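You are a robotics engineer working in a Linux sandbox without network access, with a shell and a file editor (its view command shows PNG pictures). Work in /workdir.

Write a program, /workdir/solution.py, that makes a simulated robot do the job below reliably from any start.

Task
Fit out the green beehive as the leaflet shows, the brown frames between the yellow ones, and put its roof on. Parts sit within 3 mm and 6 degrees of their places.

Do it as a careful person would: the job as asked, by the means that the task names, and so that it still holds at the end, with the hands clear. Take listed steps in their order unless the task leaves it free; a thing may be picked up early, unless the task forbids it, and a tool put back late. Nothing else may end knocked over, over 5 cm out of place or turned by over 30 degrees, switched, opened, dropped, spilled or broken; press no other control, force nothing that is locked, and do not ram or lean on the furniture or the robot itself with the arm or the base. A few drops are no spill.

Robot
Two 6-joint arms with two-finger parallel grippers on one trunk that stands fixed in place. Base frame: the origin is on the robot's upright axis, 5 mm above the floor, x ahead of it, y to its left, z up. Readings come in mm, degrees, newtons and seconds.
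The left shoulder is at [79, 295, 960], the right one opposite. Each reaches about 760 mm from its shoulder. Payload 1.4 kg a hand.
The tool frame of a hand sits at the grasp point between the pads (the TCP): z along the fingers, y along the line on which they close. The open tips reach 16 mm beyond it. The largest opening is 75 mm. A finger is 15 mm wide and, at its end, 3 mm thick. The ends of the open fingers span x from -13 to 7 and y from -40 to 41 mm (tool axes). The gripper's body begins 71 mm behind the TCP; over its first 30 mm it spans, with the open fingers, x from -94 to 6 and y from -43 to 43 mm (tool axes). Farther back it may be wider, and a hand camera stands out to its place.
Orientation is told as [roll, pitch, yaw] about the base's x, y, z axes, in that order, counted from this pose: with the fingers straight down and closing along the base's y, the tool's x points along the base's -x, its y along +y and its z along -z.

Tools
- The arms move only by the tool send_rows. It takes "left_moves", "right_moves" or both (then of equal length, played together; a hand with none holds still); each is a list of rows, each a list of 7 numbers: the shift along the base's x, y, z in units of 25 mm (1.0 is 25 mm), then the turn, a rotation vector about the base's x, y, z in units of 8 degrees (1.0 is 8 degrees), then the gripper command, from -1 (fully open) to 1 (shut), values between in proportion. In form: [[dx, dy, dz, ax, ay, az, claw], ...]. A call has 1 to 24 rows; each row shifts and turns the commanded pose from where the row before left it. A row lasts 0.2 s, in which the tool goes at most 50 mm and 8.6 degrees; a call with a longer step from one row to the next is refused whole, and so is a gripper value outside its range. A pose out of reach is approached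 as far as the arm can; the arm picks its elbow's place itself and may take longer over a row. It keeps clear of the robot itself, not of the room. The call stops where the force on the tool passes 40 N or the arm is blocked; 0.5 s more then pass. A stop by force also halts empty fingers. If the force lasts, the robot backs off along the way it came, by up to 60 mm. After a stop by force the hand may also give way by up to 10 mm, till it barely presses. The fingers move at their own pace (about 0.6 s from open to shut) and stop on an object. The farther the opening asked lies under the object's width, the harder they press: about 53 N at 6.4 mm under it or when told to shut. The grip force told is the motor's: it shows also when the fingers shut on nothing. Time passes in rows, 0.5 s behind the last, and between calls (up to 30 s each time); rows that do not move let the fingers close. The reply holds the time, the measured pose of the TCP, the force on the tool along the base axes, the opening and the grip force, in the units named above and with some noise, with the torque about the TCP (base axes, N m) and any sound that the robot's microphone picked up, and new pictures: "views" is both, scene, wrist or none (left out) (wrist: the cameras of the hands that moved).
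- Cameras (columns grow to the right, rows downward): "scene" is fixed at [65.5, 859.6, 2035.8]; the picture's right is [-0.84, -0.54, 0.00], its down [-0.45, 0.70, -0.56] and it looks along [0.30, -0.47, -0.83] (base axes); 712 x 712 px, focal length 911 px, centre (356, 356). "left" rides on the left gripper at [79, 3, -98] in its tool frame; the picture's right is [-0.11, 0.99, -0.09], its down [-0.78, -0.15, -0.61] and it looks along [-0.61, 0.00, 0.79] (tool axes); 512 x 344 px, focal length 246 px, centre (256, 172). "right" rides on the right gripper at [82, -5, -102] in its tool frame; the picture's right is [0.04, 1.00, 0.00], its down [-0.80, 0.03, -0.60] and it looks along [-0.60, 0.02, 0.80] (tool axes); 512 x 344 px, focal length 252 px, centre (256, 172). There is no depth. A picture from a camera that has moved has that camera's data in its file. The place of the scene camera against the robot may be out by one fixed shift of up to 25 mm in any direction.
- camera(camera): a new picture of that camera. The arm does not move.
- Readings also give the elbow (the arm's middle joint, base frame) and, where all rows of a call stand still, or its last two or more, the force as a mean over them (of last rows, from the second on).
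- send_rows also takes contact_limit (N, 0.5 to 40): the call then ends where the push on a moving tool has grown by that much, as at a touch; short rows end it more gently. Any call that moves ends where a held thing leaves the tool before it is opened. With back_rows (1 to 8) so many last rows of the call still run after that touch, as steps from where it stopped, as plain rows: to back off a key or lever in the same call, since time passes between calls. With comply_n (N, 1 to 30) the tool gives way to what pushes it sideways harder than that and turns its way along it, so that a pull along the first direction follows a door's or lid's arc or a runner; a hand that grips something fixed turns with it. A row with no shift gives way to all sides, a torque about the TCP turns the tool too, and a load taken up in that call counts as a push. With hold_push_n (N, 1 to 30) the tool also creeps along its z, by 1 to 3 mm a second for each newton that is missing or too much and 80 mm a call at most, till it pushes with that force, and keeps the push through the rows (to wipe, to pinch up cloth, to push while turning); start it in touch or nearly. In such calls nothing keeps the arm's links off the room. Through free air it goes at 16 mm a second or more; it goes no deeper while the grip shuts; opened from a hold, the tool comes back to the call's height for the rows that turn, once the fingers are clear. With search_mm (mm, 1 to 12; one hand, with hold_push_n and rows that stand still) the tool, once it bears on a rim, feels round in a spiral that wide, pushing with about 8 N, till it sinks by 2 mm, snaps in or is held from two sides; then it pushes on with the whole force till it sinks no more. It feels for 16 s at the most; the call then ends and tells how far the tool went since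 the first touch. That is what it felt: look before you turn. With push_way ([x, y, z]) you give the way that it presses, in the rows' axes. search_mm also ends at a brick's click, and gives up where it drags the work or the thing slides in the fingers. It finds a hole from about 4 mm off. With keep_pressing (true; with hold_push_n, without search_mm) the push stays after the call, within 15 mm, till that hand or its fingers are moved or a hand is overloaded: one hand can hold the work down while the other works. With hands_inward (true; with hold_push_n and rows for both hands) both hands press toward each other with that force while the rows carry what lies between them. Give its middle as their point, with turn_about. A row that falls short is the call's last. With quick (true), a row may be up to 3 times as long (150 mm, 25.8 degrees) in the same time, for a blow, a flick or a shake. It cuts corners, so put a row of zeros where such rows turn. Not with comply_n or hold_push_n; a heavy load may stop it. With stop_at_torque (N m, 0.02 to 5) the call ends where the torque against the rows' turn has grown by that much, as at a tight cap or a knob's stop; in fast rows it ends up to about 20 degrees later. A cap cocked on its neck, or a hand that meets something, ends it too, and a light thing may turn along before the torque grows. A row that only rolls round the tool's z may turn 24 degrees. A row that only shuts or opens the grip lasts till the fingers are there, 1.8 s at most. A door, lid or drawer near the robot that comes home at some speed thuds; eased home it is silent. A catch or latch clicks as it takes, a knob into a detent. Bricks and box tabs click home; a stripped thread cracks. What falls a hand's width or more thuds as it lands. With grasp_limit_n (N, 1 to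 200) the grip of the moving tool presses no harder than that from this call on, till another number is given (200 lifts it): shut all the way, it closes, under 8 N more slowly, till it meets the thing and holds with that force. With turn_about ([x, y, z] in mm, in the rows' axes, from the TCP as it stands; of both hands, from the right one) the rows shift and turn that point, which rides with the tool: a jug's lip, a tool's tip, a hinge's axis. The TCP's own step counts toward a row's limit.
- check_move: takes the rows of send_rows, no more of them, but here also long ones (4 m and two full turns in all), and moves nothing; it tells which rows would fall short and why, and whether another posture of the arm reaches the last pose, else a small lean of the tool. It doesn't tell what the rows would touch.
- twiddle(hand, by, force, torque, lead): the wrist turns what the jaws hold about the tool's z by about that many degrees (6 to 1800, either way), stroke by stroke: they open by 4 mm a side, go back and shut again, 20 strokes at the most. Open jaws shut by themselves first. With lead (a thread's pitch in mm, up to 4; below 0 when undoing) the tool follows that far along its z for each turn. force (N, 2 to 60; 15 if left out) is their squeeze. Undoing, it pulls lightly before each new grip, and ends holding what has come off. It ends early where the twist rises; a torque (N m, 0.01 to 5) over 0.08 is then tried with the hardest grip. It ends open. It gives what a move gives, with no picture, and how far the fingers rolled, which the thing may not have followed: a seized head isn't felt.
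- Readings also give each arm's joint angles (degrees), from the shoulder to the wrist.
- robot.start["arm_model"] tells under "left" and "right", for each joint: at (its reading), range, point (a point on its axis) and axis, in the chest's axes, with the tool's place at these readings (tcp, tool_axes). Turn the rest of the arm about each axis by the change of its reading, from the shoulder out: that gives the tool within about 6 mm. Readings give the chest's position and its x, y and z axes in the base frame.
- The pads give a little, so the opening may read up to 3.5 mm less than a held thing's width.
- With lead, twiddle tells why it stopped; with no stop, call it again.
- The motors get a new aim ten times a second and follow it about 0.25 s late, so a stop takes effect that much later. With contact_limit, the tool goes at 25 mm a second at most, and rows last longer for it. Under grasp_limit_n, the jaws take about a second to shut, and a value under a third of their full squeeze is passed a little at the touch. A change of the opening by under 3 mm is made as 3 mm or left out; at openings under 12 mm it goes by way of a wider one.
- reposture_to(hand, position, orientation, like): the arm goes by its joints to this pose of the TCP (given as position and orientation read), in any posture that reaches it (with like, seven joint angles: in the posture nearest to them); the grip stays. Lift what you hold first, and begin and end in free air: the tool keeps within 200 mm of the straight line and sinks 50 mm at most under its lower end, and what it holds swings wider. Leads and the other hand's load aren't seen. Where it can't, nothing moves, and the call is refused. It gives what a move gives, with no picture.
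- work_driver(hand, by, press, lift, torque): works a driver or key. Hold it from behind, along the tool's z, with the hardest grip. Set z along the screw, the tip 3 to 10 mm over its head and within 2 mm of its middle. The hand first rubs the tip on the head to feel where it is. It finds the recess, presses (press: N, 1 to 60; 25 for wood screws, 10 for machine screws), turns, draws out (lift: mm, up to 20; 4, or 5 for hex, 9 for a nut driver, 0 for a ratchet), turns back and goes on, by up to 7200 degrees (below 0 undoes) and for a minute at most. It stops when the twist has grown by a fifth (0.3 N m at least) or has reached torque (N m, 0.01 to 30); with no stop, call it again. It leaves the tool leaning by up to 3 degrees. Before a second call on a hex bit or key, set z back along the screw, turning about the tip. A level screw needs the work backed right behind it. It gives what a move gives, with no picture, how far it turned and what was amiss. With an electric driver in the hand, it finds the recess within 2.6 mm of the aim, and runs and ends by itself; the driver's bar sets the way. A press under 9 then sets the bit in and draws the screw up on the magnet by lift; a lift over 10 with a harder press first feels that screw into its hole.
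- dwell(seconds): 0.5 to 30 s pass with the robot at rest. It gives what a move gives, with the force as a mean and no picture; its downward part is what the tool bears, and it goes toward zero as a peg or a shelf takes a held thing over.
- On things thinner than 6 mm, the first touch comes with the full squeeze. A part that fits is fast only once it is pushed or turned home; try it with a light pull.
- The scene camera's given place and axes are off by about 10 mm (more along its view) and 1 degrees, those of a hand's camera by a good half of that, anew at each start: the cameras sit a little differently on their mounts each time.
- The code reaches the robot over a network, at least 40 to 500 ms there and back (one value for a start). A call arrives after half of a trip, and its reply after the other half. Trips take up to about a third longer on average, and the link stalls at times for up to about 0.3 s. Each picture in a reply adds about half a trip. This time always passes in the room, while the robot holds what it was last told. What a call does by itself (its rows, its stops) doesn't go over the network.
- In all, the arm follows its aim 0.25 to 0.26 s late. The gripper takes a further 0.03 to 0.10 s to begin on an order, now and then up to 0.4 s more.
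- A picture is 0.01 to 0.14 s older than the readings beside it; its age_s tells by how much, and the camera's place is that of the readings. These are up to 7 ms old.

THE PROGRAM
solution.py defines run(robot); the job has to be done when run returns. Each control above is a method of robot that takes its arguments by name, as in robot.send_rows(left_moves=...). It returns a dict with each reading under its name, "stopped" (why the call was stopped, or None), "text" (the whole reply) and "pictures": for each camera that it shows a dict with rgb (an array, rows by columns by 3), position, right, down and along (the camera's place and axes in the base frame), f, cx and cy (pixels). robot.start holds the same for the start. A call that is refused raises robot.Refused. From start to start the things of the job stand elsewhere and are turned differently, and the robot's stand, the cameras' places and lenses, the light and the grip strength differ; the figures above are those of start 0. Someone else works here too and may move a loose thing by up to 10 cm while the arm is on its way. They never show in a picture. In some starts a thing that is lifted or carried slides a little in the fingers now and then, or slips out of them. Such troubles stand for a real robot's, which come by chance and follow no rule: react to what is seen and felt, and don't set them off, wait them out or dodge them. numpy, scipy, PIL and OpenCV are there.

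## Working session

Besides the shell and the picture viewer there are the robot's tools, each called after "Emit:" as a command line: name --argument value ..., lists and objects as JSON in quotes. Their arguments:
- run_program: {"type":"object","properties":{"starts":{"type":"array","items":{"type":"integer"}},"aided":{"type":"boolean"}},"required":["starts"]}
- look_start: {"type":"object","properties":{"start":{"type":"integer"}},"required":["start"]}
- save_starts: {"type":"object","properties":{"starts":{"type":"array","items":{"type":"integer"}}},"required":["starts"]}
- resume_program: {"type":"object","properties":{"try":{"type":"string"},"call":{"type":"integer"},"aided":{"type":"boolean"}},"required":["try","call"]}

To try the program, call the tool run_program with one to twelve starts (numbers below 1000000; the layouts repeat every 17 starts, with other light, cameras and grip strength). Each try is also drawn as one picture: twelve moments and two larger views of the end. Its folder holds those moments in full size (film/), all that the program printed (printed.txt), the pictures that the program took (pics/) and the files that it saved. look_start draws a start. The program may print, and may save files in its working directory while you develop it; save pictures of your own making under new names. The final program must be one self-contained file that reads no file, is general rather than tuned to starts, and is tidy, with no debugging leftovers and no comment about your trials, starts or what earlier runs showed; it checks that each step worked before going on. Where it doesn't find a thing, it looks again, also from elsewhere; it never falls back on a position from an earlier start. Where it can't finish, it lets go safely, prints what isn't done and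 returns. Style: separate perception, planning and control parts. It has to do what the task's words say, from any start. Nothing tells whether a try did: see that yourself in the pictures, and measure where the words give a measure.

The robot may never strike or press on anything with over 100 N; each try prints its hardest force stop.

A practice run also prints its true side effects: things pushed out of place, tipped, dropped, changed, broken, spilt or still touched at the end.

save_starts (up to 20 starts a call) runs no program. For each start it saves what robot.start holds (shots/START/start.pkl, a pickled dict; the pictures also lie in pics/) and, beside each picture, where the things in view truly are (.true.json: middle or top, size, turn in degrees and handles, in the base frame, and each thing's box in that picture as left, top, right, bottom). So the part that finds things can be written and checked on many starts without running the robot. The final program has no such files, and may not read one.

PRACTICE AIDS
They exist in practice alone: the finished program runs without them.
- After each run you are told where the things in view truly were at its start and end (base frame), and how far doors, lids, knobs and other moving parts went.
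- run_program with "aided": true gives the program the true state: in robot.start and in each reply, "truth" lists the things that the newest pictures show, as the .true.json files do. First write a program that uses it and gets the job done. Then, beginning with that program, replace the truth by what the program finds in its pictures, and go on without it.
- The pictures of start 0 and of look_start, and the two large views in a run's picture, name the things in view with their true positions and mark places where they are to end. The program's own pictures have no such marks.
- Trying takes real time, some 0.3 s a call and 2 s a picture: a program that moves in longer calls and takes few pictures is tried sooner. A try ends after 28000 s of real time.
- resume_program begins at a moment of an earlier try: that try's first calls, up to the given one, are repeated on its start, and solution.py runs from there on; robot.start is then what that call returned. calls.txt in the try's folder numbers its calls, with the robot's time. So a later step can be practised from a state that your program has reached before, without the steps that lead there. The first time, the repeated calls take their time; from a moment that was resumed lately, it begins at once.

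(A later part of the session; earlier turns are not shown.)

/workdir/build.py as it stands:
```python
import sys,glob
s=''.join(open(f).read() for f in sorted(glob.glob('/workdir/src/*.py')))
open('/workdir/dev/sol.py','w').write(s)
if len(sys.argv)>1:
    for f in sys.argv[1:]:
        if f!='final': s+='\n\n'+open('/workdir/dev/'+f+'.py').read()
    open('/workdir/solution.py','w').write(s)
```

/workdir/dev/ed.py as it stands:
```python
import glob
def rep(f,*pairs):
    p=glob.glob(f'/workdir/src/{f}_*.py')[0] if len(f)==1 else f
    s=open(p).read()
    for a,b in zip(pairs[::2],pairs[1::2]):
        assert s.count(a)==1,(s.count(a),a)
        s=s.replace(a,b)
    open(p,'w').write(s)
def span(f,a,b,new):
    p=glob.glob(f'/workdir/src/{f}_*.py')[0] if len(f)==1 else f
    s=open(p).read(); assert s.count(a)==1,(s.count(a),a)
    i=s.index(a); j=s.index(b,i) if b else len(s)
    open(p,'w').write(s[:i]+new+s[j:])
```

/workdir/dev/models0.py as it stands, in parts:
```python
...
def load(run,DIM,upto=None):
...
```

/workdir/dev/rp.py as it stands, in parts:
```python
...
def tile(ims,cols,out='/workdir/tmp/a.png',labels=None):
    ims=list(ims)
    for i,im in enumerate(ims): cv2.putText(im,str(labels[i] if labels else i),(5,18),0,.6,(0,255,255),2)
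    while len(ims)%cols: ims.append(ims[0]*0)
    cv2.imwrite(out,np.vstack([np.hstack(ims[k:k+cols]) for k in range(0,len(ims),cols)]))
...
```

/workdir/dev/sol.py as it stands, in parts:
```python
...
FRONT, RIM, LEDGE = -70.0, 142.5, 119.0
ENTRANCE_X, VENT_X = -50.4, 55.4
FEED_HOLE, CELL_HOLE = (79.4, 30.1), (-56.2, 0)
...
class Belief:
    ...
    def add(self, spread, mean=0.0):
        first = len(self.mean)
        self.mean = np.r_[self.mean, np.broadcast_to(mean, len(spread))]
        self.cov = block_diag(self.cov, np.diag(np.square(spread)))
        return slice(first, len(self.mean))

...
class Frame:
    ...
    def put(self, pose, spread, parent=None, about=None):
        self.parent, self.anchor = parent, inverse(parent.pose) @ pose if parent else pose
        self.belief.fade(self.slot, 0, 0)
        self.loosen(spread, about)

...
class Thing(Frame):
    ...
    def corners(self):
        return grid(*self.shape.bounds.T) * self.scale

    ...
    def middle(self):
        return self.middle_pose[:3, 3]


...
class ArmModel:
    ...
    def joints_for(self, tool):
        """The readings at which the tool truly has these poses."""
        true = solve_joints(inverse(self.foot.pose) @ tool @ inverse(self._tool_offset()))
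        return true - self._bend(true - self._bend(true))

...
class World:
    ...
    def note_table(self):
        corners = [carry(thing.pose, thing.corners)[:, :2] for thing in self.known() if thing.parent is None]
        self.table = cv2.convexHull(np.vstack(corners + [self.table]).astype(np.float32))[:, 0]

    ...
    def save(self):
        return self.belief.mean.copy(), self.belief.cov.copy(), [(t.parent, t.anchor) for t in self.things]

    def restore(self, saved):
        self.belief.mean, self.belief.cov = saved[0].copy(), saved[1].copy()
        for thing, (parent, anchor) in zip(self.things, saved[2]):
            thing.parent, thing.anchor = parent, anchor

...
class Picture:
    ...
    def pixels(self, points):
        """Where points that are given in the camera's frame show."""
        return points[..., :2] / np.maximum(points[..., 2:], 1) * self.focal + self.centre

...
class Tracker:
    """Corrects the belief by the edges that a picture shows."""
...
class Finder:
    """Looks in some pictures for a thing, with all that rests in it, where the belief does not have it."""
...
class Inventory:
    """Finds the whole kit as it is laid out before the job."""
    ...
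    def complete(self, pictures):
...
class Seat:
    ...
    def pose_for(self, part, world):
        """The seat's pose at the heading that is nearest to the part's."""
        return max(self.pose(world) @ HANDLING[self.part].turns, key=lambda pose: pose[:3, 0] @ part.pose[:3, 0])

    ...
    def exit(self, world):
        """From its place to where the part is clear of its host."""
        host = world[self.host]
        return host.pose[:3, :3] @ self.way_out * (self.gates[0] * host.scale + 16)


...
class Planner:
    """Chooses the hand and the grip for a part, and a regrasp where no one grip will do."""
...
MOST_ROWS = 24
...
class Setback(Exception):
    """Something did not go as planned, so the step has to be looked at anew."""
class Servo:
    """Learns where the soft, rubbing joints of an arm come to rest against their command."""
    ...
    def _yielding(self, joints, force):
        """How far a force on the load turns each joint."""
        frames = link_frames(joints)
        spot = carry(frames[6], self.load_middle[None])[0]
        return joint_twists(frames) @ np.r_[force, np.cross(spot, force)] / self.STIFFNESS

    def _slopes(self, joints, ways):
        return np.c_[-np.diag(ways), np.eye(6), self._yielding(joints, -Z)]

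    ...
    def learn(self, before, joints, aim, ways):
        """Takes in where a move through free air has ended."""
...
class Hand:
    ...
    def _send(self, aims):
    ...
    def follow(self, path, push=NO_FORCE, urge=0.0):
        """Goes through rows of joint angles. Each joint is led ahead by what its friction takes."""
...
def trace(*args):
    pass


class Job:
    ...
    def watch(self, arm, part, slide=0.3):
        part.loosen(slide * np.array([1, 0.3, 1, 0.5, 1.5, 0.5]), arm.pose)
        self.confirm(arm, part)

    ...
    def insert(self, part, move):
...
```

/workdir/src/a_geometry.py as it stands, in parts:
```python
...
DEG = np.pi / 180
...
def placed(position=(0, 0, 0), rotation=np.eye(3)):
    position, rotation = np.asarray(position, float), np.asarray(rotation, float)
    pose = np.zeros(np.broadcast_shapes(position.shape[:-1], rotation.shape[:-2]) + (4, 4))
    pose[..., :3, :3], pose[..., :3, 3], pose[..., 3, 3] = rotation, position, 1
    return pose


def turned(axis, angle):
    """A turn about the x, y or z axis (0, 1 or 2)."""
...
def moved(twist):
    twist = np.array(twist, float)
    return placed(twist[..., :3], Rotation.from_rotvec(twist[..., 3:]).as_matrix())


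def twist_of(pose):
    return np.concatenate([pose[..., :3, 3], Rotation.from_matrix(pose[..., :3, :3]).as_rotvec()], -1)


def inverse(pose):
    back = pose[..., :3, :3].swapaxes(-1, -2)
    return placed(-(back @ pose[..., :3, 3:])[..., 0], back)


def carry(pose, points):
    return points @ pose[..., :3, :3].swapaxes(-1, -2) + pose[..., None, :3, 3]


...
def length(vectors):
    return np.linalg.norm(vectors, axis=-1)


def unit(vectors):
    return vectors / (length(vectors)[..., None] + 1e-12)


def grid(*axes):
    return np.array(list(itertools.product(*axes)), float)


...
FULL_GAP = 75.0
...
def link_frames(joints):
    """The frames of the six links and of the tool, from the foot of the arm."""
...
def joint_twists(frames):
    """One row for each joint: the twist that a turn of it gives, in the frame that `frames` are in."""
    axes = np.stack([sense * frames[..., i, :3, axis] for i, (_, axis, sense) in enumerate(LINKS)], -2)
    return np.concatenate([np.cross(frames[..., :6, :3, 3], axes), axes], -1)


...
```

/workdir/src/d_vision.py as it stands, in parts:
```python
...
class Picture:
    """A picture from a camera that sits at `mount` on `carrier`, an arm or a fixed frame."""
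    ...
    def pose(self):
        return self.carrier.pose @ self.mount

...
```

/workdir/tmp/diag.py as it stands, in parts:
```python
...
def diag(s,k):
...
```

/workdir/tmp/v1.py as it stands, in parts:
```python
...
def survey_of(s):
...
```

```bash
cd /workdir && for d in runs/010_* runs/011_*; do echo $d $(ls -l --time-style=+%H:%M:%S $d/pics | awk 'NR>1{print $6}' | sort | sed -n '1p;$p' | tr '\n' ' ') $(ls -l --time-style=+%H:%M:%S $d | awk 'NR>1{print $7"@"$6}' | tr '\n' ' '); done; tail -3 runs/011_start9/calls.txt; tail -3 runs/010_start17/calls.txt; ls tmp dev
```

```text
runs/010_start17 00:00:00 00:00:00 calls.txt@00:00:00 film@17:11:37 film.png@00:00:00 log.pkl@17:11:33 pics@17:11:33 printed.txt@17:11:33 solution.py@17:10:43
runs/010_start18 00:00:00 00:00:00 calls.txt@00:00:00 film@17:11:00 film.png@00:00:00 log.pkl@17:10:55 pics@17:10:55 printed.txt@17:10:55 solution.py@17:09:57
runs/010_start19 00:00:00 00:00:00 calls.txt@00:00:00 film@17:11:02 film.png@00:00:00 log.pkl@17:10:57 pics@17:10:57 printed.txt@17:10:57 solution.py@17:09:58
runs/010_start20 00:00:00 00:00:00 calls.txt@00:00:00 film@17:11:22 film.png@00:00:00 log.pkl@17:11:17 pics@17:11:17 printed.txt@17:11:17 solution.py@17:10:20
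runs/010_start21 00:00:00 00:00:00 calls.txt@00:00:00 film@17:11:15 film.png@00:00:00 log.pkl@17:11:11 pics@17:11:11 printed.txt@17:11:11 solution.py@17:10:20
runs/010_start22 00:00:00 00:00:00 calls.txt@00:00:00 film@17:10:52 film.png@00:00:00 log.pkl@17:10:47 pics@17:10:47 printed.txt@17:10:47 solution.py@17:09:55
runs/010_start23 00:00:00 00:00:00 calls.txt@00:00:00 film@17:11:21 film.png@00:00:00 log.pkl@17:11:16 pics@17:11:16 printed.txt@17:11:16 solution.py@17:10:22
runs/010_start24 00:00:00 00:00:00 calls.txt@00:00:00 film@17:11:22 film.png@00:00:00 log.pkl@17:11:18 pics@17:11:18 printed.txt@17:11:18 solution.py@17:10:22
runs/010_start25 00:00:00 00:00:00 calls.txt@00:00:00 film@17:10:56 film.png@00:00:00 log.pkl@17:10:51 pics@17:10:51 printed.txt@17:10:51 solution.py@17:09:59
runs/011_start8 00:00:00 00:00:00 calls.txt@00:00:00 film@18:31:11 film.png@00:00:00 log.pkl@18:30:26 pics@18:21:29 printed.txt@18:30:26 solution.py@17:58:09
runs/011_start9 00:00:00 00:00:00 calls.txt@00:00:00 film@18:42:41 film.png@00:00:00 log.pkl@18:41:43 pics@18:41:20 printed.txt@18:41:43 solution.py@17:58:09
919 2114.5 s send_rows
920 2116.9 s send_rows
921 2117.1 s camera
43 78.0 s send_rows
44 78.2 s camera
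45 78.5 s camera
dev:
ba.py
base0.py
c3.py
collect1.py
collect2.py
cols.py
dim.json
e1.py
e2.py
e3.py
ed.py
explore.py
fing.py
kinid.py
log.py
models0.py
mont.py
rp.py
sol.py
tr.py
tworld.py
vis0.py

tmp:
a.png
b.png
ba_004_start12.pkl
ba_004_start8.pkl
ba_005_start13.pkl
ba_005_start2.pkl
ba_005_start7.pkl
c2.py
c3.py
c7.pkl
cols.pkl
diag.py
e1a.py
e2a.py
e3a.py
e3b.py
g1.py
g2.py
gv.pkl
h1.py
h2.py
h3.py
k2.py
k3.py
k4.py
k5.pkl
k5.py
k6.py
k7.py
k8.py
kin.pkl
lay.png
m0.png
m1.png
m1.py
m2.png
m2.py
o1
o1.txt
o2
o2.txt
ov.py
s1.py
t1.py
t2.py
tl.py
tw.sh
v1.py
v2.py
v3.py
v4.py
v5.py
v6.py
w17.pkl
w18.pkl
w19.pkl
w20.pkl
w21.pkl
w22.pkl
w23.pkl
w24.pkl
w25.pkl
```

```bash
cd /workdir && grep -h -E "cpu|survey" runs/011_start9/printed.txt | head -30; tail -1 runs/011_start8/printed.txt; free -m; cat tmp/v2.py tmp/v1.py dev/rp.py dev/tworld.py tmp/tw.sh; cat env.sh
```

```text
43 survey []
43 MOVE ('landing board', 'l32 w31 [0.0 -22.1 18.4]', 0.6, 'seat') cpu 35
77 MOVE ('entrance slide', 'r44 w14 [0.0 -14.7 54.5]', 3.1, 'seat') cpu 38
122 MOVE ('entrance slide', 'l40 w14 [0.0 -14.7 54.6]', 1.9, 'seat') cpu 42
128 MOVE ('entrance slide', 'l40 w14 [0.0 -14.7 54.5]', 1.9, 'seat') cpu 43
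131 MOVE ('entrance slide', 'l40 w14 [0.0 -14.7 54.5]', 1.9, 'seat') cpu 43
134 MOVE ('entrance slide', 'l40 w14 [0.0 -14.7 54.5]', 1.9, 'seat') cpu 44
137 MOVE ('vent slide', 'r40 w14 [0.0 -14.7 54.5]', 2.4, 'seat') cpu 44
143 MOVE ('vent slide', 'r40 w14 [0.0 -14.7 54.5]', 2.4, 'seat') cpu 45
146 MOVE ('vent slide', 'r40 w14 [0.0 -14.7 54.5]', 2.4, 'seat') cpu 46
149 MOVE ('vent slide', 'r40 w14 [0.0 -14.7 54.5]', 2.4, 'seat') cpu 46
152 MOVE ('vent slide', 'r40 w14 [0.0 -14.7 54.5]', 2.4, 'seat') cpu 46
155 MOVE ('feeder', 'l24 w2 [23.3 0.0 75.5]', 6.4, 'table') cpu 47
182 MOVE ('feeder', 'r28 w2 [23.3 0.0 75.5]', 0.6, 'seat') cpu 49
187 MOVE ('feeder', 'r28 w2 [23.3 0.0 75.4]', 0.6, 'seat') cpu 50
190 MOVE ('feeder', 'r28 w2 [23.3 0.0 75.4]', 0.6, 'seat') cpu 50
193 MOVE ('feeder', 'r28 w2 [23.3 0.0 75.4]', 0.6, 'seat') cpu 50
196 MOVE ('feeder', 'r28 w2 [23.3 0.0 75.4]', 0.6, 'seat') cpu 51
199 MOVE ('float', 'l4 w12 [0.0 0.0 70.2]', 0.0, 'seat') cpu 52
222 MOVE ('float', 'l2 w12 [-0.4 1.2 68.7]', 0.0, 'seat') cpu 54
239 MOVE ('float', 'l3 w12 [-0.3 0.7 69.3]', 0.0, 'seat') cpu 55
256 MOVE ('float', 'l3 w12 [-0.5 0.5 69.8]', 0.0, 'seat') cpu 56
263 MOVE ('float', 'l3 w12 [-0.6 -0.0 70.3]', 0.0, 'seat') cpu 57
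272 MOVE ('excluder', 'r36 w13 [0.0 0.0 117.8]', 1.1, 'seat') cpu 58
361 MOVE ('excluder', 'r38 w13 [0.1 -2.2 119.8]', 0.6, 'seat') cpu 62
449 MOVE ('excluder', 'r40 w13 [0.2 -2.2 119.6]', 0.7, 'seat') cpu 65
537 MOVE ('excluder', 'r41 w13 [0.2 -2.5 119.4]', 0.8, 'seat') cpu 68
625 MOVE ('excluder', 'r42 w13 [0.2 -2.7 119.3]', 0.8, 'seat') cpu 71
731 MOVE ('brood frame', 'r44 w19 [0.0 0.0 106.3]', 2.7, 'seat') cpu 76
756 MOVE ('brood frame', 'r39 w19 [0.1 -4.5 115.4]', 13.0, 'l84 w19 [0.0 47.1 106.3]') cpu 82
calls 704 cpu 416
               total        used        free      shared  buff/cache   available
Mem:            3984         286        3765          13         113        3698
Swap:              0           0           0
import sys; sys.path.insert(0,'/workdir/tmp')
from v1 import *
import sol
for s in eval(sys.argv[1]):
    W,pics,truth,notes=survey_of(s); T=Tracker(W); I=Inventory(T)
    og=Finder._guesses; ab=Tracker.absorb
    if len(sys.argv)>2:
        def g(self,*a):
            t0=time.time(); r=og(self,*a); print(self.thing.name)
            for p,v in r:
                print('  try',p[:2,3],round(np.degrees(np.arctan2(p[1,0],p[0,0]))),[pics.index(x) for x in v],end=' ')
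                def a2(self,p,th=None):
                    r=ab(self,p,th); t=total(r.values()); print(f'{t.found:.0f}/{t.expected:.0f}',end=' '); return r
                Tracker.absorb=a2
                try: yield p,v
                finally: Tracker.absorb=ab; print()
        Finder._guesses=g
    t0=time.time(); I.complete(pics); Finder._guesses=og; print('==',s,'time',round(time.time()-t0),'scale',W['hive'].scale,truth[0]['size'][0]/246,'table',-W.base.pose[2,3],truth[0]['foot_top_z'][0])
    print('; '.join(e if isinstance(e,str) else f'{e[0][:6]} {e[1][0]:.0f},{e[1][1]:.0f},{e[1][2]:.0f} {e[2]:.0f}' for e in errors(W,truth)))
    tile([overlay(W,pics[i],1.25,mask=False) for i in (0,2,4,6,7,11,14,16,21)],3)
import sys; sys.path.insert(0,'/workdir/dev')
from rp import *
def survey_of(s):
    d,calls,notes=calls_of(f'01[01]_start{s}')
    W=World(); robot=SimpleNamespace(start=with_rgb(d,0,calls[0][2])); hands={h:Hand(robot,W,a) for h,a in W.arms.items()}
    shots=[(c,p,{h:a.posture for h,a in W.arms.items()}) for c,p in robot.start['pictures'].items()]; truth=list(robot.start.get('truth',[]))
    for i,(name,kw,r) in enumerate(calls):
        if i==0: continue
        if 'left_position' in r: hands['left']._read(r)
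        for c,p in with_rgb(d,i,r)['pictures'].items(): shots.append((c,p,{h:a.posture for h,a in W.arms.items()}))
        truth+=r.get('truth') or []
    for h,a in W.arms.items(): a.camera_mount=find_camera_mount([p for c,p,ps in shots if c==h and ps[h].gap>74],a.camera_mount)
    cam=W.base.pose@read_camera(robot.start['pictures']['scene']); W.scene_camera.put(cam,(14,14,18,.8,.8,.8),W.base)
    pics=[]
    for c,p,ps in shots:
        pic=Picture(p,W.scene_camera,np.eye(4),ps) if c=='scene' else Picture(p,W.arms[c],W.arms[c].camera_mount,ps); pic.name=c
        with W.at(ps): pic.hide_robot(W); pic.learn_table_colour()
        pics.append(pic)
    return W,pics,truth,notes
if __name__=='__main__':
    t0=time.time(); W,pics,truth,notes=survey_of(int(sys.argv[1])); print(time.time()-t0)
    for h,q,j,m in notes: print(h,(j-q)/DEG,m[:12]/DEG)
    tile([overlay(W,p,.75) for p in pics],5)
import sys,pickle,time,glob; sys.path.insert(0,'/workdir/dev')
from tworld import *
def calls_of(run):
    d=glob.glob(f'/workdir/runs/{run}')[0]; L=pickle.load(open(d+'/log.pkl','rb'))
    files={c:sorted(glob.glob(f'{d}/pics/*_{c}.png'),key=lambda f:int(f.split('/')[-1].split('_')[0])) for c in('left','right','scene')}
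    for _,_,r in L['calls']:
        if isinstance(r,dict):
            for c,p in r['pictures'].items(): p['file']=files[c].pop(0) if files[c] else None
    return d,L['calls'],L['notes']
def with_rgb(d,i,r):
    r=dict(r); r['pictures']={c:{**p,'rgb':cv2.imread(p['file'])[:,:,::-1].copy()} for c,p in r['pictures'].items()}; return r
def overlay(W,pic,sc=2,things=None,mask=True):
    im=cv2.resize((np.clip(pic.colours,0,1)**.85*255).astype(np.uint8)[:,:,::-1],None,fx=sc,fy=sc,interpolation=cv2.INTER_CUBIC).copy()
    sv=W.save()
    with W.at(pic.postures):
        for o in Tracker(W).outlines(pic,things or W.known(),spacing=3):
            m=Matches(o,3); _,w=m.pull(o.pixels,.8)
            for p,wi,w0 in zip(o.pixels,w,o.weights): cv2.circle(im,tuple((((p+.5)*sc-.5)*8).round().astype(int)),6,(0,255,0) if wi>.5*w0 else (0,0,255),-1,cv2.LINE_AA,3)
    W.restore(sv)
    if mask:
        h=cv2.resize(pic.hidden,None,fx=sc,fy=sc,interpolation=cv2.INTER_NEAREST); im[(cv2.dilate(h,np.ones((2,2)))-h)>0]=(255,128,0)
    return im[::-1,::-1].copy() if pic.size[0]==512 else cv2.copyMakeBorder(cv2.resize(im,(int(344*sc),)*2,interpolation=cv2.INTER_AREA),0,0,0,int(512*sc)-int(344*sc),cv2.BORDER_CONSTANT)
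def tile(ims,cols,out='/workdir/tmp/a.png',labels=None):
    ims=list(ims)
    for i,im in enumerate(ims): cv2.putText(im,str(labels[i] if labels else i),(5,18),0,.6,(0,255,255),2)
    while len(ims)%cols: ims.append(ims[0]*0)
    cv2.imwrite(out,np.vstack([np.hstack(ims[k:k+cols]) for k in range(0,len(ims),cols)]))
def errors(W,truth):
    out=[]
    for t in W.things:
        c=[u for u in truth if NAMES.get(u['name'],u['name'])==t.name]
        if not t.known: out.append(t.name+' MISSING'); continue
        if not c: continue
        p=carry(inverse(W.base.pose),t.middle[None])[0]; u=min(c,key=lambda u:length(u['centre']-p)); e=p-u['centre']
        per=360 if t.name in('hive','crown board','landing board','entrance slide','vent slide') else 180
        yaw=(np.degrees(np.arctan2(t.pose[1,0],t.pose[0,0]))-u['yaw']+per/2)%per-per/2
        if any(k in t.name for k in('bung','plug')): yaw=0
        out.append((t.name,e,yaw))
    return out
import os; os.environ["OPENBLAS_NUM_THREADS"]="1"; os.environ["OMP_NUM_THREADS"]="1"
import sys,json,glob,pickle,time; sys.path.insert(0,'/workdir/dev')
from sol import *
np.set_printoptions(precision=2, suppress=True, linewidth=170)
NAMES={'hive box':'hive','hive roof':'roof','syrup feeder':'feeder','cork float':'float','queen excluder':'excluder','frame rest':'rack','slide holder':'holder'}
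def truth_of(s):
    truth=[]
    for f in glob.glob(f'/workdir/shots/{s}/pics/*.true.json'):
        for t in json.load(open(f))['things']:
            if not any(u['centre']==t['centre'] for u in truth): truth.append(t)
    return truth
def true_world(s):
    r=pickle.load(open(f'/workdir/shots/{s}/start.pkl','rb')); truth=truth_of(s); W=World()
    T={t['name']:t for t in truth}; table=T['hive box']['foot_top_z'][0]; sc=T['hive box']['size'][0]/246
    W.belief.mean[W.base.slot][2]=740-table; W.belief.mean[W['hive'].scale_slot]=sc
    for h,a in W.arms.items():
        a.take_posture(Posture(read_joints(r,h),75)); a.camera_mount=inverse(placed(SHOULDERS[h])@read_tool(r,h))@read_camera(r['pictures'][h])
    for t in truth:
        n=NAMES.get(t['name'],t['name'])
        if n not in SHAPES or 'slide' in n: continue
        b=W['any frame'] if 'frame' in n else W[n]; b.name=n
        b.put(placed(np.array(t['centre'])-table*Z)@turned(2,t['yaw']*DEG)@placed(-b.shape.middle*sc),np.zeros(6))
        if n not in('excluder','brood frame','honey frame'): b.anchor[2,3]=0
    if not W['rack'].known: W['rack'].put(W['excluder'].pose@placed(-W['excluder'].pose[2,3]*Z),np.zeros(6))
    for b in W.known():
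        if 'frame' in b.name or b.name=='excluder': b.put(b.pose,np.zeros(6),W['rack'])
    if not W['holder'].known and 'entrance slide' in T and 'vent slide' in T:
        a,b=np.array(T['entrance slide']['centre']),np.array(T['vent slide']['centre']); d=a-b
        W['holder'].put(placed((a+b)/2*[1,1,0])@turned(2,np.arctan2(d[1],d[0]))@placed((0,5.5,0)),np.zeros(6))
    if W['holder'].known:
        for n,x in(('entrance slide',30),('vent slide',-30)):
            P=placed(np.array(T[n]['centre'])-table*Z)@turned(2,T[n]['yaw']*DEG)@placed(-W[n].shape.middle*sc) if n in T else W['holder'].pose@placed((x,4.5,6))
            W[n].put(P,np.zeros(6),W['holder'])
    return W
if __name__=='__main__':
  tilt=lambda g: f"{g.arm.hand[0]}{np.degrees(np.arctan2(-g.tool[2,0],-g.tool[2,2])):.0f}"
  for s in eval(sys.argv[1]):
    W=true_world(s); W.note_table(); P=Planner(W); done=[]; out=[]; t0=time.time()
    for seat in SEATS:
        c=[t for t in W.named(seat.part) if t not in done and t.known]; o=''
        if not c: out.append('?'); continue
        for k in range(4):
            m=P.next_move(c,seat)
            if m is None: o+='XXX'; break
            c=[m.part]; o+=tilt(m.grip)
            if m.seat: o+=f'/{m.cost:.0f}'; break
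            if m.taker:
                o+='H'; a=m.taker.arm; a.take_posture(Posture(a.joints_for(m.pose@m.taker.tool),m.taker.width-1)); m.part.put(m.pose,np.zeros(6),a)
            else: o+='T'; m.part.put(m.pose,np.zeros(6))
        out.append(o); part=c[0]
        part.put(seat.pose(W),np.zeros(6),W[seat.host]); done.append(part)
    print(str(s).rjust(2),' '.join(o.ljust(11) for o in out),round(time.time()-t0),flush=True)
(python dev/tworld.py "range($1,$1+9)" > tmp/o1 2>&1 &  python dev/tworld.py "range($1+9,$1+17)" > tmp/o2 2>&1; wait; echo "   landing     entr        vent        feeder      float       excl        brood       brood       honey       honey       crown       bung        plug        roof"; cat tmp/o1 tmp/o2)
export OMP_NUM_THREADS=1 OPENBLAS_NUM_THREADS=1
```

View /workdir/runs/011_start9/film.png

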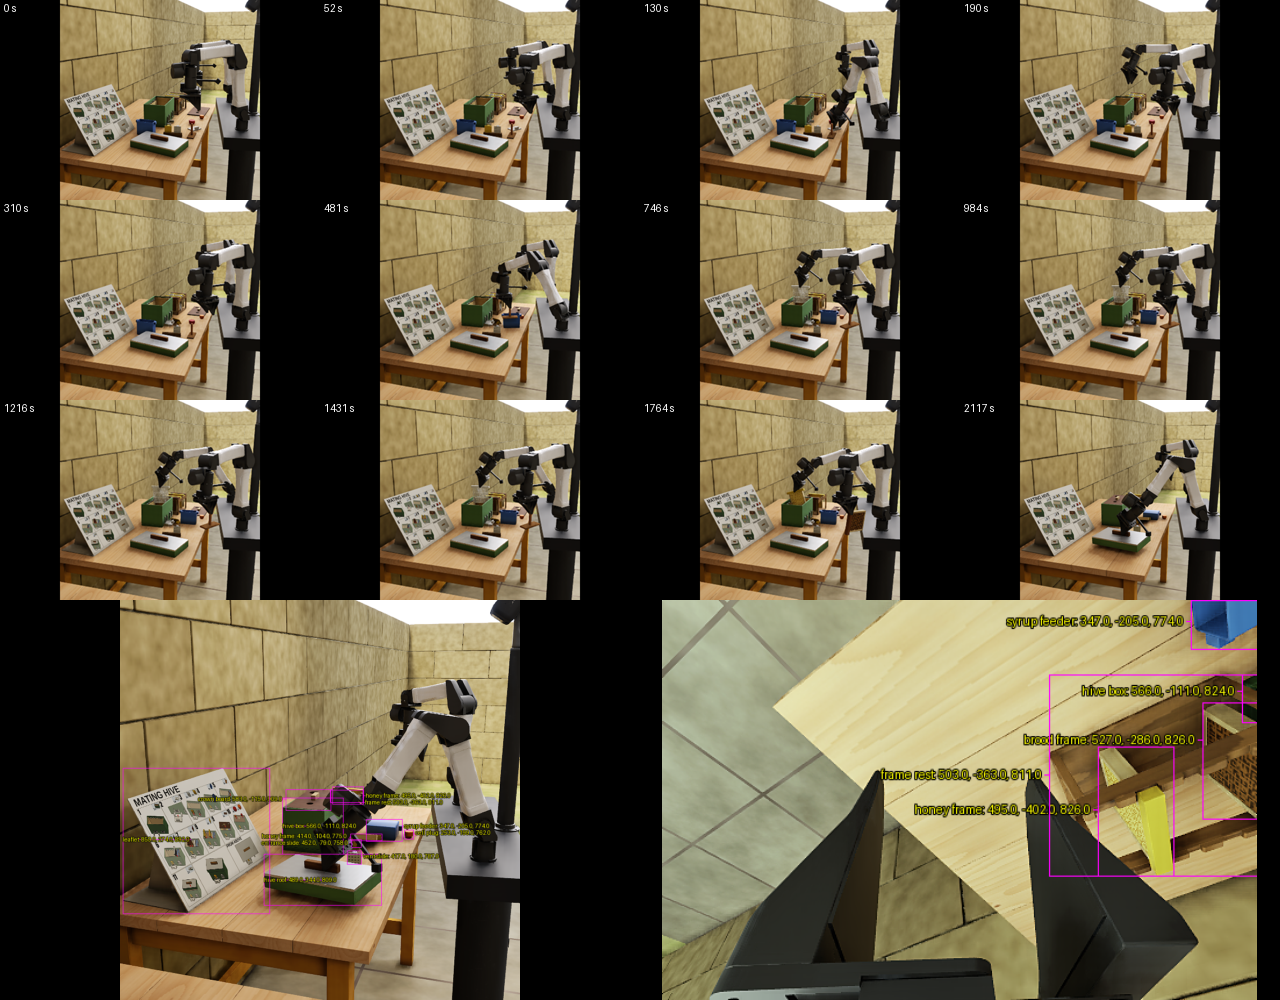

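```bash
cd /workdir && sed -n 1,40p runs/011_start9/printed.txt | cut -c1-200; cat tmp/tl.py; python - <<'E'
import pickle
L=pickle.load(open('/workdir/runs/011_start9/log.pkl','rb'))
for n,kw,r in L['calls'][60:66]:
    if r.get('truth'): print(n, r['truth'][:2]); break
print(L['calls'][62][2]['text'])
E
```

```text
43 survey []
43 MOVE ('landing board', 'l32 w31 [0.0 -22.1 18.4]', 0.6, 'seat') cpu 35
54    before grasp [0.1 -0.0 0.1 0.0 -0.4 -0.0] gap 52.5 hive:0.78/134
57    lifted [0.5 -0.1 0.1 0.3 -1.3 -0.5] gap 30.8 hive:0.76/176 landi:0.80/69
60     lined up [1.8 -49.5 1.8 0.1 -0.1 0.3] max 49.7 hive:0.77/303 landi:0.81/74
62     aim 38 then 2 [0.9 -36.5 0.5 0.4 0.0 0.3] max 36.7 hive:0.77/319 landi:0.79/64
64     lined up [0.6 -36.6 0.2 -0.0 -0.2 -0.0] max 36.6 hive:0.77/319 landi:0.79/64
66     aim 28 then 2 [-1.4 -34.4 -2.8 -1.0 0.5 -0.0] max 34.7 hive:0.78/357 landi:0.81/76
69     aim 28 then 3.5 [0.5 -29.0 2.2 1.1 -0.1 0.0] max 29.2 hive:0.68/344 landi:0.80/75
71     lined up [-0.2 -31.0 -0.1 0.7 -0.1 -0.1] max 31.2 hive:0.68/344 landi:0.80/75
73     aim 0 then 2 [-0.4 -0.0 0.7 0.6 0.2 0.3] max 0.4 hive:0.59/453 landi:0.75/57
77   SEATED landing board [-0.4 -0.4 0.5 0.7 0.4 0.8] hive:0.66/431
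77 MOVE ('entrance slide', 'r44 w14 [0.0 -14.7 54.5]', 3.1, 'seat') cpu 38
91    before grasp [-0.5 -1.3 0.7 -0.1 -1.0 -0.0] gap 35.8 
94    lifted [-1.3 0.1 0.1 0.2 0.2 0.1] gap 13.9 holde:0.30/162 entra:0.77/74 vent :0.31/61
97     lined up [-1.1 1.4 52.2 -1.2 0.9 0.8] max 52.8 hive:0.53/342 entra:0.86/78
99     aim 44 then 2 [1.5 2.6 45.5 -0.2 0.4 0.2] max 45.7 hive:0.41/379 entra:0.86/78
102     lined up [-0.1 -0.1 45.0 -0.0 -0.2 0.7] max 45.1 hive:0.41/379 entra:0.86/78
104     aim 34 then 2 [3.1 -2.0 34.6 -0.7 -0.7 0.5] max 35.0 hive:0.40/545 entra:0.84/76
110     lined up [1.2 -0.9 35.5 -0.2 -0.0 -0.1] max 35.5 hive:0.40/545 entra:0.84/76
112     aim 0 then 2 [-3.5 9.1 31.8 3.9 0.6 -1.0] max 32.9 hive:0.13/414 entra:0.25/8
115     aim 0 then 3.5 [9.7 -13.5 14.4 -3.0 -2.5 0.6] max 16.1 hive:0.16/605 landi:0.14/36 entra:0.82/70
118     aim 0 then 5 [4.4 -11.5 -0.9 -3.0 -1.8 0.4] max 0.5 hive:0.16/510 landi:0.13/55 entra:0.62/68
Setback: the entrance slide is not where it was.
122 MOVE ('entrance slide', 'l40 w14 [0.0 -14.7 54.6]', 1.9, 'seat') cpu 42
Setback: the entrance slide is not where it was.
128 MOVE ('entrance slide', 'l40 w14 [0.0 -14.7 54.5]', 1.9, 'seat') cpu 43
Setback: the entrance slide is not where it was.
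131 MOVE ('entrance slide', 'l40 w14 [0.0 -14.7 54.5]', 1.9, 'seat') cpu 43
Setback: the entrance slide is not where it was.
134 MOVE ('entrance slide', 'l40 w14 [0.0 -14.7 54.5]', 1.9, 'seat') cpu 44
Setback: the entrance slide is not where it was.
137 MOVE ('vent slide', 'r40 w14 [0.0 -14.7 54.5]', 2.4, 'seat') cpu 44
Setback: the vent slide is not where it was.
143 MOVE ('vent slide', 'r40 w14 [0.0 -14.7 54.5]', 2.4, 'seat') cpu 45
Setback: the vent slide is not where it was.
146 MOVE ('vent slide', 'r40 w14 [0.0 -14.7 54.5]', 2.4, 'seat') cpu 46
Setback: the vent slide is not where it was.
149 MOVE ('vent slide', 'r40 w14 [0.0 -14.7 54.5]', 2.4, 'seat') cpu 46
Setback: the vent slide is not where it was.
import sys; sys.path.insert(0,'/workdir/dev')
from rp import *
d,calls,notes=calls_of(sys.argv[1]); last={}
for i,(n,kw,r) in enumerate(calls[:int(sys.argv[2])]):
    if not isinstance(r,dict): continue
    for t in r.get('truth') or []:
        if any(k in t['name'] for k in sys.argv[3:]):
            v=(t['centre'],t['yaw'],t['tilt'])
            if last.get(t['name'])!=v: print(i,t['name'],*v); last[t['name']]=v
camera [{'name': 'hive box', 'centre': [550.0, -103.0, 824.0], 'size': [258.0, 181.0, 151.0], 'yaw': -98.0, 'tilt': 0, 'foot_top_z': [749.0, 900.0]}, {'name': 'honey frame', 'centre': [498.0, -335.0, 826.0], 'size': [19.0, 131.0, 112.0], 'yaw': 76.0, 'tilt': 0, 'foot_top_z': [770.0, 882.0]}]
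taken
```

```bash
cd /workdir && mkdir -p bak && cp -r src bak/src_v1 && cd dev && cat > /tmp/e1.py <<'E'
from ed import rep, span
# ---------------- planning: gates
span('e', '@dataclass\nclass Seat:', '    def pose(self, world):', '''@dataclass
class Gate:
    """A narrow opening that a part enters at `distance` before its place.

    The section that enters lies `depth` behind the part's leading face. It has `play` to either side
    along the two axes across the way, and is best aimed `aside` by so much where a wall will guide it.
    """
    distance: float
    play: tuple
    depth: float = 0.0
    aside: tuple = (0, 0)


def ear_gates(depth):
    """A part that hangs by two ears passes the rim of the box, and then two pairs of spacers."""
    return Gate(23.5, (4, 1.3), depth), Gate(6.7, (1.1, 4), depth)


@dataclass(eq=False)
class Seat:
    """Where a part belongs on its host, and the straight way in, which is `depth` long."""
    part: str
    host: str
    place: tuple
    depth: float
    gates: tuple
    way_out: tuple = (0, 0, 1)

''')
span('e', "        return host.pose[:3, :3] @ self.way_out * (self.gates[0]", "\n\n\n# ======================================================================================================\n# Planning: grasps", '''        return host.pose[:3, :3] @ self.way_out * (self.depth * host.scale + 18)


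SLIDE_GATES = (Gate(38, (0.9, 1.2), aside=(0, 0.5)),)
FRAME_GATES = (Gate(92.2, (6, 5)), *ear_gates(92.2))
SEATS = [
    Seat('landing board', 'hive', (ENTRANCE_X, FRONT - 26, 8), 32.3, (Gate(32.3, (0.85, 0.8)),), (0, -1, 0)),
    Seat('entrance slide', 'hive', (ENTRANCE_X, FRONT - 2.7, 21), 38, SLIDE_GATES),
    Seat('vent slide', 'hive', (VENT_X, FRONT - 2.7, 21), 38, SLIDE_GATES),
    Seat('feeder', 'hive', (79.3, 0, 49), 93.5, (Gate(86, (4, 6)), Gate(70, (4, 3.8)), *ear_gates(70))),
    Seat('float', 'feeder', (0, 0, 3), 90, (Gate(80.7, (2.1, 2.5)),)),
    Seat('excluder', 'hive', (40.3, 0, 15.5), 127, (Gate(103.5, (5, 1.4)), *ear_gates(103.5))),
    Seat('brood frame', 'hive', (-21.9, 0, 26.8), 115.7, FRAME_GATES),
    Seat('brood frame', 'hive', (-56, 0, 26.8), 115.7, FRAME_GATES),
    Seat('honey frame', 'hive', (12.2, 0, 26.8), 115.7, FRAME_GATES),
    Seat('honey frame', 'hive', (-90, 0, 26.8), 115.7, FRAME_GATES),
    Seat('crown board', 'hive', (0, 0, 135), 7.5, (Gate(7.5, (1.1, 1.1)),)),
    Seat('feed bung', 'crown board', FEED_HOLE + (-1,), 8, (Gate(8, (0.7, 0.7)),)),
    Seat('cell plug', 'crown board', CELL_HOLE + (-1,), 8, (Gate(8, (0.7, 0.7)),)),
    Seat('roof', 'hive', (0, 0, 130), 30, (Gate(12.5, (2.4, 2.4)),)),
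]''')
# ---------------- control
span('g', '    def aim(self, joints, ways, push', '    def learn(', '''    def aim(self, joints, ways):
        """The command that brings the joints, turning in these ways, to these angles."""
        return joints - self._slopes(joints, ways) @ self.belief.mean

''')
span('g', '    def _yielding(self', '    def aim(', '''    def _slopes(self, joints, ways):
        frames = link_frames(joints)
        spot = carry(frames[6], self.load_middle[None])[0]
        return np.c_[-np.diag(ways), np.eye(6), joint_twists(frames) @ np.r_[-Z, np.cross(Z, spot)] / self.STIFFNESS]

''')
rep('g', 'NO_FORCE = np.zeros(3)\n', '')
span('g', '    def follow(self, path', None, '''    def follow(self, path, urge=0.0):
        """Goes through rows of joint angles. Each joint is led ahead by what its friction takes."""
        if not np.isfinite(path).all():
            raise Setback(f'the {self.name} arm does not reach')
        aims, ways, marks = [], np.zeros(6), self.joints
        for joints in path:
            going = np.abs(joints - marks) > 0.5 * Servo.SCATTER
            ways, marks = np.where(going, np.sign(joints - marks), ways), np.where(going, joints, marks)
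            aims.append(self.servo.aim(joints, ways) + ways * urge)
        self._send(np.array(aims))
        return aims[-1], ways

    def swing(self, corners):
        """Goes through free air by way of some postures."""
        before = self.joints
        aim, ways = self.follow(paced([before, *corners]))
        self.servo.learn(before, self.joints, aim, ways)

    def glide(self, tool):
        """Goes straight to a tool pose."""
        step = twist_of(inverse(self.arm.pose) @ tool)
        shares = np.linspace(0, 1, 4 + int(max(length(step[:3]) / 9, length(step[3:]) / (3 * DEG))))[1:, None]
        self.follow(self.arm.joints_for(self.arm.pose @ moved(step * eased(shares))))

    def weave(self, shift, pivot, sway):
        """Shifts the tool slowly while it sways by a twist about `pivot`, so that nothing can wedge."""
        shares = np.linspace(0, 1, MOST_ROWS)[1:, None]
        swaying = pivot @ moved(np.sin(10 * np.pi * shares) * sway) @ inverse(pivot)
        self.follow(self.arm.joints_for(placed(shares * shift) @ swaying @ self.arm.pose))

    def settle(self, tool, points, gauge, nudges=5):
        """Nudges the tool till the points that ride on it are near enough to where `tool` has them.

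        The rows of `gauge` turn a miss into shares of what is allowed. Joints move in jerks, so each
        nudge moves as few as will do.
        """
        choices, urge = grid(*[(0, 1)] * 6)[1:, None], np.zeros(6)
        for _ in range(nudges):
            before, spots = self.joints, carry(self.arm.pose, points)
            misses = ((carry(tool, points) - spots) @ gauge.T).reshape(-1, 1)
            if np.abs(misses).max() < 1:
                return
            slopes = (self.arm.velocities(spots) @ gauge.T).reshape(6, -1).T * choices
            normal = slopes.swapaxes(1, 2) @ slopes
            turns = np.linalg.solve(normal + 3e-4 * np.trace(normal[-1]) * np.eye(6), slopes.swapaxes(1, 2) @ misses)
            left = ((slopes @ turns - misses) ** 2).sum((1, 2)) + ((slopes * 0.6 * Servo.SCATTER) ** 2).sum((1, 2))
            turn = turns[left.argmin(), :, 0]
            self.follow((before + np.sign(turn) * np.maximum(np.abs(turn), 0.6 * Servo.SCATTER))[None], urge)
            trace('nudge', self, before, turn, urge, np.abs(misses).max())
            stuck = np.abs(self.joints - before) < 0.3 * np.abs(turn)
            urge = np.where(stuck, urge + 0.5 * Servo.SCATTER, 0)

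    def relax(self):
        """Stops pressing on whatever the hand touches."""
        self.follow(self.joints[None])

    def set_gap(self, gap):
        self.claw = float(np.clip(1 - 2 * gap / FULL_GAP, -1, 1))
        self.follow(np.tile(self.joints, (4, 1)))


class Insertion:
    """Brings a held part straight into its seat. Before each gate it lines the part up without touching.

    Offsets are told from the seat, along the two axes across the way in and along the way out.
    """

    HOVER, STROKE, STEP = 5.0, 6.0, 32.0

    def __init__(self, hand, part, seat, watch):
        self.hand, self.part, self.seat, self.watch = hand, part, seat, watch
        self.own_axes = np.array([X, np.cross(seat.way_out, X), seat.way_out])
        self.random = np.random.default_rng()

    @property
    def goal(self):
        return self.seat.pose_for(self.part, self.hand.world)

    @property
    def axes(self):
        return self.own_axes @ self.seat.pose(self.hand.world)[:3, :3].T

    def offsets(self, points):
        return (carry(self.part.pose, points) - carry(self.goal, points)) @ self.axes.T

    def tool(self, left, aside=(0, 0)):
        return placed(np.r_[aside, left] @ self.axes) @ self.goal @ inverse(self.part.local_pose)

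    def section(self, gate):
        """The corners, on the part, of the section that enters the gate."""
        heights = self.part.corners @ self.own_axes[2]
        return self.part.corners[heights < heights.mean()] + gate.depth * self.part.scale * self.own_axes[2]

    def run(self):
        for gate in self.seat.gates:
            self._enter(gate)
        for beyond in (1.5, 4, 7):
            self._advance(-beyond)
            self.watch()
            trace('home', self, self.part.corners)
            if self.offsets(self.part.corners)[:, 2].max() < 2:
                return
        raise Setback(f'the {self.part.name} does not go home')

    def withdraw(self):
        way_out = self.seat.exit(self.hand.world)
        done = self.offsets(self.part.corners)[:, 2].min()
        self.hand.glide(placed(unit(way_out) * max(length(way_out) - done, 0)) @ self.hand.arm.pose)

    def _advance(self, left, aside=(0, 0)):
        start = self.offsets(self.part.corners)[:, 2].mean()
        for stop in np.linspace(start, left, 2 + int(max(start - left, 0) / self.STEP))[1:]:
            self.hand.glide(self.tool(stop, aside))
            if length(self.offsets(self.part.corners).mean(0) - (*aside, max(stop, 0))) > 7:
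                trace('caught', self, self.part.corners)
                raise Setback(f'the {self.part.name} catches on something')

    def _enter(self, gate):
        """Each stroke that fails makes it less likely that the gate is where the stroke went."""
        distance, section = gate.distance * self.part.scale, self.section(gate)
        places = self.random.standard_t(2, (300, 2)).clip(-6, 6) * 0.5 * min(gate.play)
        places, odds = np.vstack([(0, 0), places, -places]) + gate.aside, np.ones(601)

        def fitting(aims):
            return np.exp(-(((places - aims) / gate.play) ** 4).sum(-1))

        for _ in range(9):
            aim = places[(fitting(places[:, None]) @ odds - length(places - gate.aside)).argmax()]
            self._advance(distance + self.HOVER, aim)
            self.watch()
            trace(f'hover {distance:.1f} aim {aim.round(1)}', self, section)
            stroke, aim = self._line_up(section, distance, aim, gate.play)
            trace(f'lined {aim.round(1)}', self, section)
            self.hand.follow(self.hand.joints + np.linspace(0, stroke, 4)[1:])
            self.watch()
            offsets = self.offsets(section)
            trace('stroke', self, section)
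            if offsets[:, 2].max() < distance - 2 and (np.abs(offsets[:, :2].mean(0)) < np.add(gate.play, 2.5)).all():
                return
            odds *= 1 - 0.75 * fitting(aim)
        raise Setback(f'the {self.part.name} does not go in')

    def _line_up(self, section, distance, aim, play):
        """Returns the turn of the joints that takes the section through the gate, and where it will enter."""
        turn, drift = self._plain_stroke(carry(self.part.pose, section))
        across = np.c_[np.eye(2), drift]
        gauge = np.vstack([across / (0.4 * np.c_[play].T + 0.1), Z / 3]) @ self.axes
        self.hand.settle(self.tool(distance + self.HOVER, aim - self.HOVER * drift),
                         carry(self.part.local_pose, section), gauge, 9)
        offset = self.offsets(section).mean(0) - distance * Z
        return turn * (offset[2] + self.STROKE), across @ offset

    def _plain_stroke(self, spots):
        """The turn of as few joints as will move the spots a mm inward, and how far they drift meanwhile."""
        choices = grid(*[(0, 1)] * 6)[1:, None]
        slopes = (self.hand.arm.velocities(spots) @ self.axes.T).reshape(6, -1).T * choices
        wanted = np.tile(-Z, len(spots))[:, None]
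        turns = np.linalg.solve(slopes.swapaxes(1, 2) @ slopes + 1e3 * np.eye(6), slopes.swapaxes(1, 2) @ wanted)
        stray = (slopes * np.tile([1, 1, 0], len(spots))[:, None] * Servo.SCATTER) ** 2
        best = (12 * ((slopes @ turns - wanted) ** 2).sum((1, 2)) + stray.sum((1, 2))
                + len(spots) * choices.sum((1, 2))).argmin()
        motion = (slopes[best] @ turns[best]).reshape(-1, 3).mean(0)
        return turns[best, :, 0] / -motion[2], motion[:2] / -motion[2]
''')
rep('g', "        rows += list(first + (last - first) * shares ** 2 * (3 - 2 * shares))", "        rows += list(first + (last - first) * eased(shares))",
    "def paced(corners):", "def eased(shares):\n    return shares ** 2 * (3 - 2 * shares)\n\n\ndef paced(corners):")
rep('c', '''    def balls(self, joints, gap):''', '''    def velocities(self, spots):
        """For each joint: how points of the world that ride on the tool move as it turns."""
        twists = joint_twists(self.frames(self.posture.joints))[:, None]
        return twists[..., :3] + np.cross(twists[..., 3:], spots)

    def balls(self, joints, gap):''')
E
python /tmp/e1.py 2>&1 || PYTHONPATH=. python /tmp/e1.py; cd ..; python build.py; python -c "import sys; sys.path.insert(0,'dev'); import sol"; sed -n 1,14p runs/011_start8/printed.txt | cut -c1-200
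```

```text
Traceback (most recent call last):
  File "/tmp/e1.py", line 1, in <module>
    from ed import rep, span
ModuleNotFoundError: No module named 'ed'
43 survey []
43 MOVE ('landing board', 'l32 w31 [0.0 -22.4 18.7]', 0.6, 'seat') cpu 63
53    before grasp [-0.3 -0.4 0.0 -0.2 0.1 0.1] gap 53.6 hive:0.13/234
56    lifted [-0.2 -0.1 0.3 0.1 -0.2 0.1] gap 31.5 hive:0.15/269 landi:0.65/72
58     lined up [-0.9 -51.4 -0.5 -0.6 -0.2 0.0] max 51.6 hive:0.11/366 landi:0.79/73
60     aim 39 then 2 [-1.0 -40.7 -1.7 -0.5 0.1 -0.0] max 40.8 hive:0.14/404 landi:0.79/65
61     lined up [0.1 -38.0 -0.1 0.2 -0.2 -0.0] max 38.1 hive:0.14/404 landi:0.79/65
63     aim 29 then 2 [2.0 -23.3 3.8 1.4 -0.5 0.1] max 23.6 hive:0.13/445 holde:0.49/42 landi:0.72/70
69     lined up [0.8 -22.8 0.9 1.5 -0.0 0.0] max 23.1 hive:0.13/445 holde:0.49/42 landi:0.72/70
71     aim 0 then 2 [1.6 9.8 8.5 2.5 -0.4 0.5] max -9.0 hive:0.12/420 landi:0.74/70
Setback: the landing board is not where it was.
75 MOVE ('landing board', 'l36 w31 [0.0 -22.5 18.7]', 0.9, 'seat') cpu 65
Setback: the landing board is not where it was.
78 MOVE ('landing board', 'l36 w31 [0.0 -22.5 18.7]', 0.9, 'seat') cpu 66
```

```bash
cd /workdir && cat > dev/lint.py <<'E'
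import ast,sys,builtins
src=open('/workdir/dev/sol.py').read(); t=ast.parse(src)
defs=set(dir(builtins)); used={}
for n in ast.walk(t):
    if isinstance(n,(ast.FunctionDef,ast.ClassDef)): defs.add(n.name)
    elif isinstance(n,ast.arg): defs.add(n.arg)
    elif isinstance(n,ast.alias): defs.add((n.asname or n.name).split('.')[0])
    elif isinstance(n,ast.ExceptHandler) and n.name: defs.add(n.name)
    elif isinstance(n,ast.Name):
        if isinstance(n.ctx,ast.Store): defs.add(n.id)
        else: used.setdefault(n.id,n.lineno)
print('undefined',{k:v for k,v in used.items() if k not in defs})
attrs={n.attr for n in ast.walk(t) if isinstance(n,ast.Attribute) and isinstance(n.ctx,ast.Load)}
print('unused',[d for d in defs-set(dir(builtins)) if d not in used and d not in attrs and not d.startswith('__')])
print('long',[i+1 for i,l in enumerate(src.split('\n')) if len(l)>120], 'lines',src.count('\n'))
E
python dev/lint.py; cat > /tmp/t.py <<'E'
import sys; sys.path.insert(0,'/workdir/tmp')
from v1 import *
import resource
W,pics,truth,notes=survey_of(18); T=Tracker(W); I=Inventory(T); t0=time.time(); I.complete(pics); print(time.time()-t0, resource.getrusage(0).ru_maxrss//1000)
W.note_table(); P=Planner(W)
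for n in('hive','feeder','cell plug','rack','float'):
    th=W[n]; sv=W.save(); true=th.middle
    for views in ([pics[-1]],):
        th.put(placed((60,-50,0))@th.pose,np.zeros(6)); t0=time.time(); f=Finder(T,th,views).find_shifted(); print(n,views[0].name,f,(th.middle-true).round(1),round(time.time()-t0,1)); W.restore(sv)
for a in W.arms.values():
    for j in P.viewpoints(a,W['feeder'].middle):
        cam=a.frames(j)[6]@a.camera_mount; print((j/DEG).round(), pics[1].pixels(carry(inverse(cam),W['feeder'].middle[None])))
E
. ./env.sh; python /tmp/t.py
```

```text
undefined {}
unused ['look_from_afar', 'args', '_']
long [1306] lines 2386
26.339744091033936 234
hive scene True [0.1 0.2 0. ] 0.5
feeder scene True [ 0.6 -0.1  0. ] 0.2
cell plug scene False [ 60. -50.   0.] 0.1
rack scene True [-0.3  0.1  0. ] 0.5
float scene True [-0.1 -0.1 -0. ] 0.1
[ -4.  48.  48.  78. -46.  84.] [[255.5  224.41]]
[ -9.  26.  77.  55.  28. -72.] [[255.5  224.41]]
[-26.  36.  59.  75. -16.  88.] [[255.5  224.41]]
[ 28.  55.  37.  62.  50. -92.] [[255.5  224.41]]
[  55.   53.   41.   53.    2. -109.] [[255.5 224.4]]
[ 22.  51.  49.  76.  45. -28.] [[255.5  224.41]]
```

```bash
cd /workdir/dev && python - <<'E'
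from ed import rep
rep('e','@ turned(0, 12 * DEG)','@ turned(0, -16 * DEG)')
rep('d','''        picture = Picture(shot, arm or self.world.scene_camera, arm.camera_mount if arm else np.eye(4), shot['postures'])
''','''        carrier, mount = (arm, arm.camera_mount) if arm else (self.world.scene_camera, np.eye(4))
        picture = Picture(shot, carrier, mount, shot['postures'])
''')
E
cd ..; python build.py log tr
```

```text
(no output)
```

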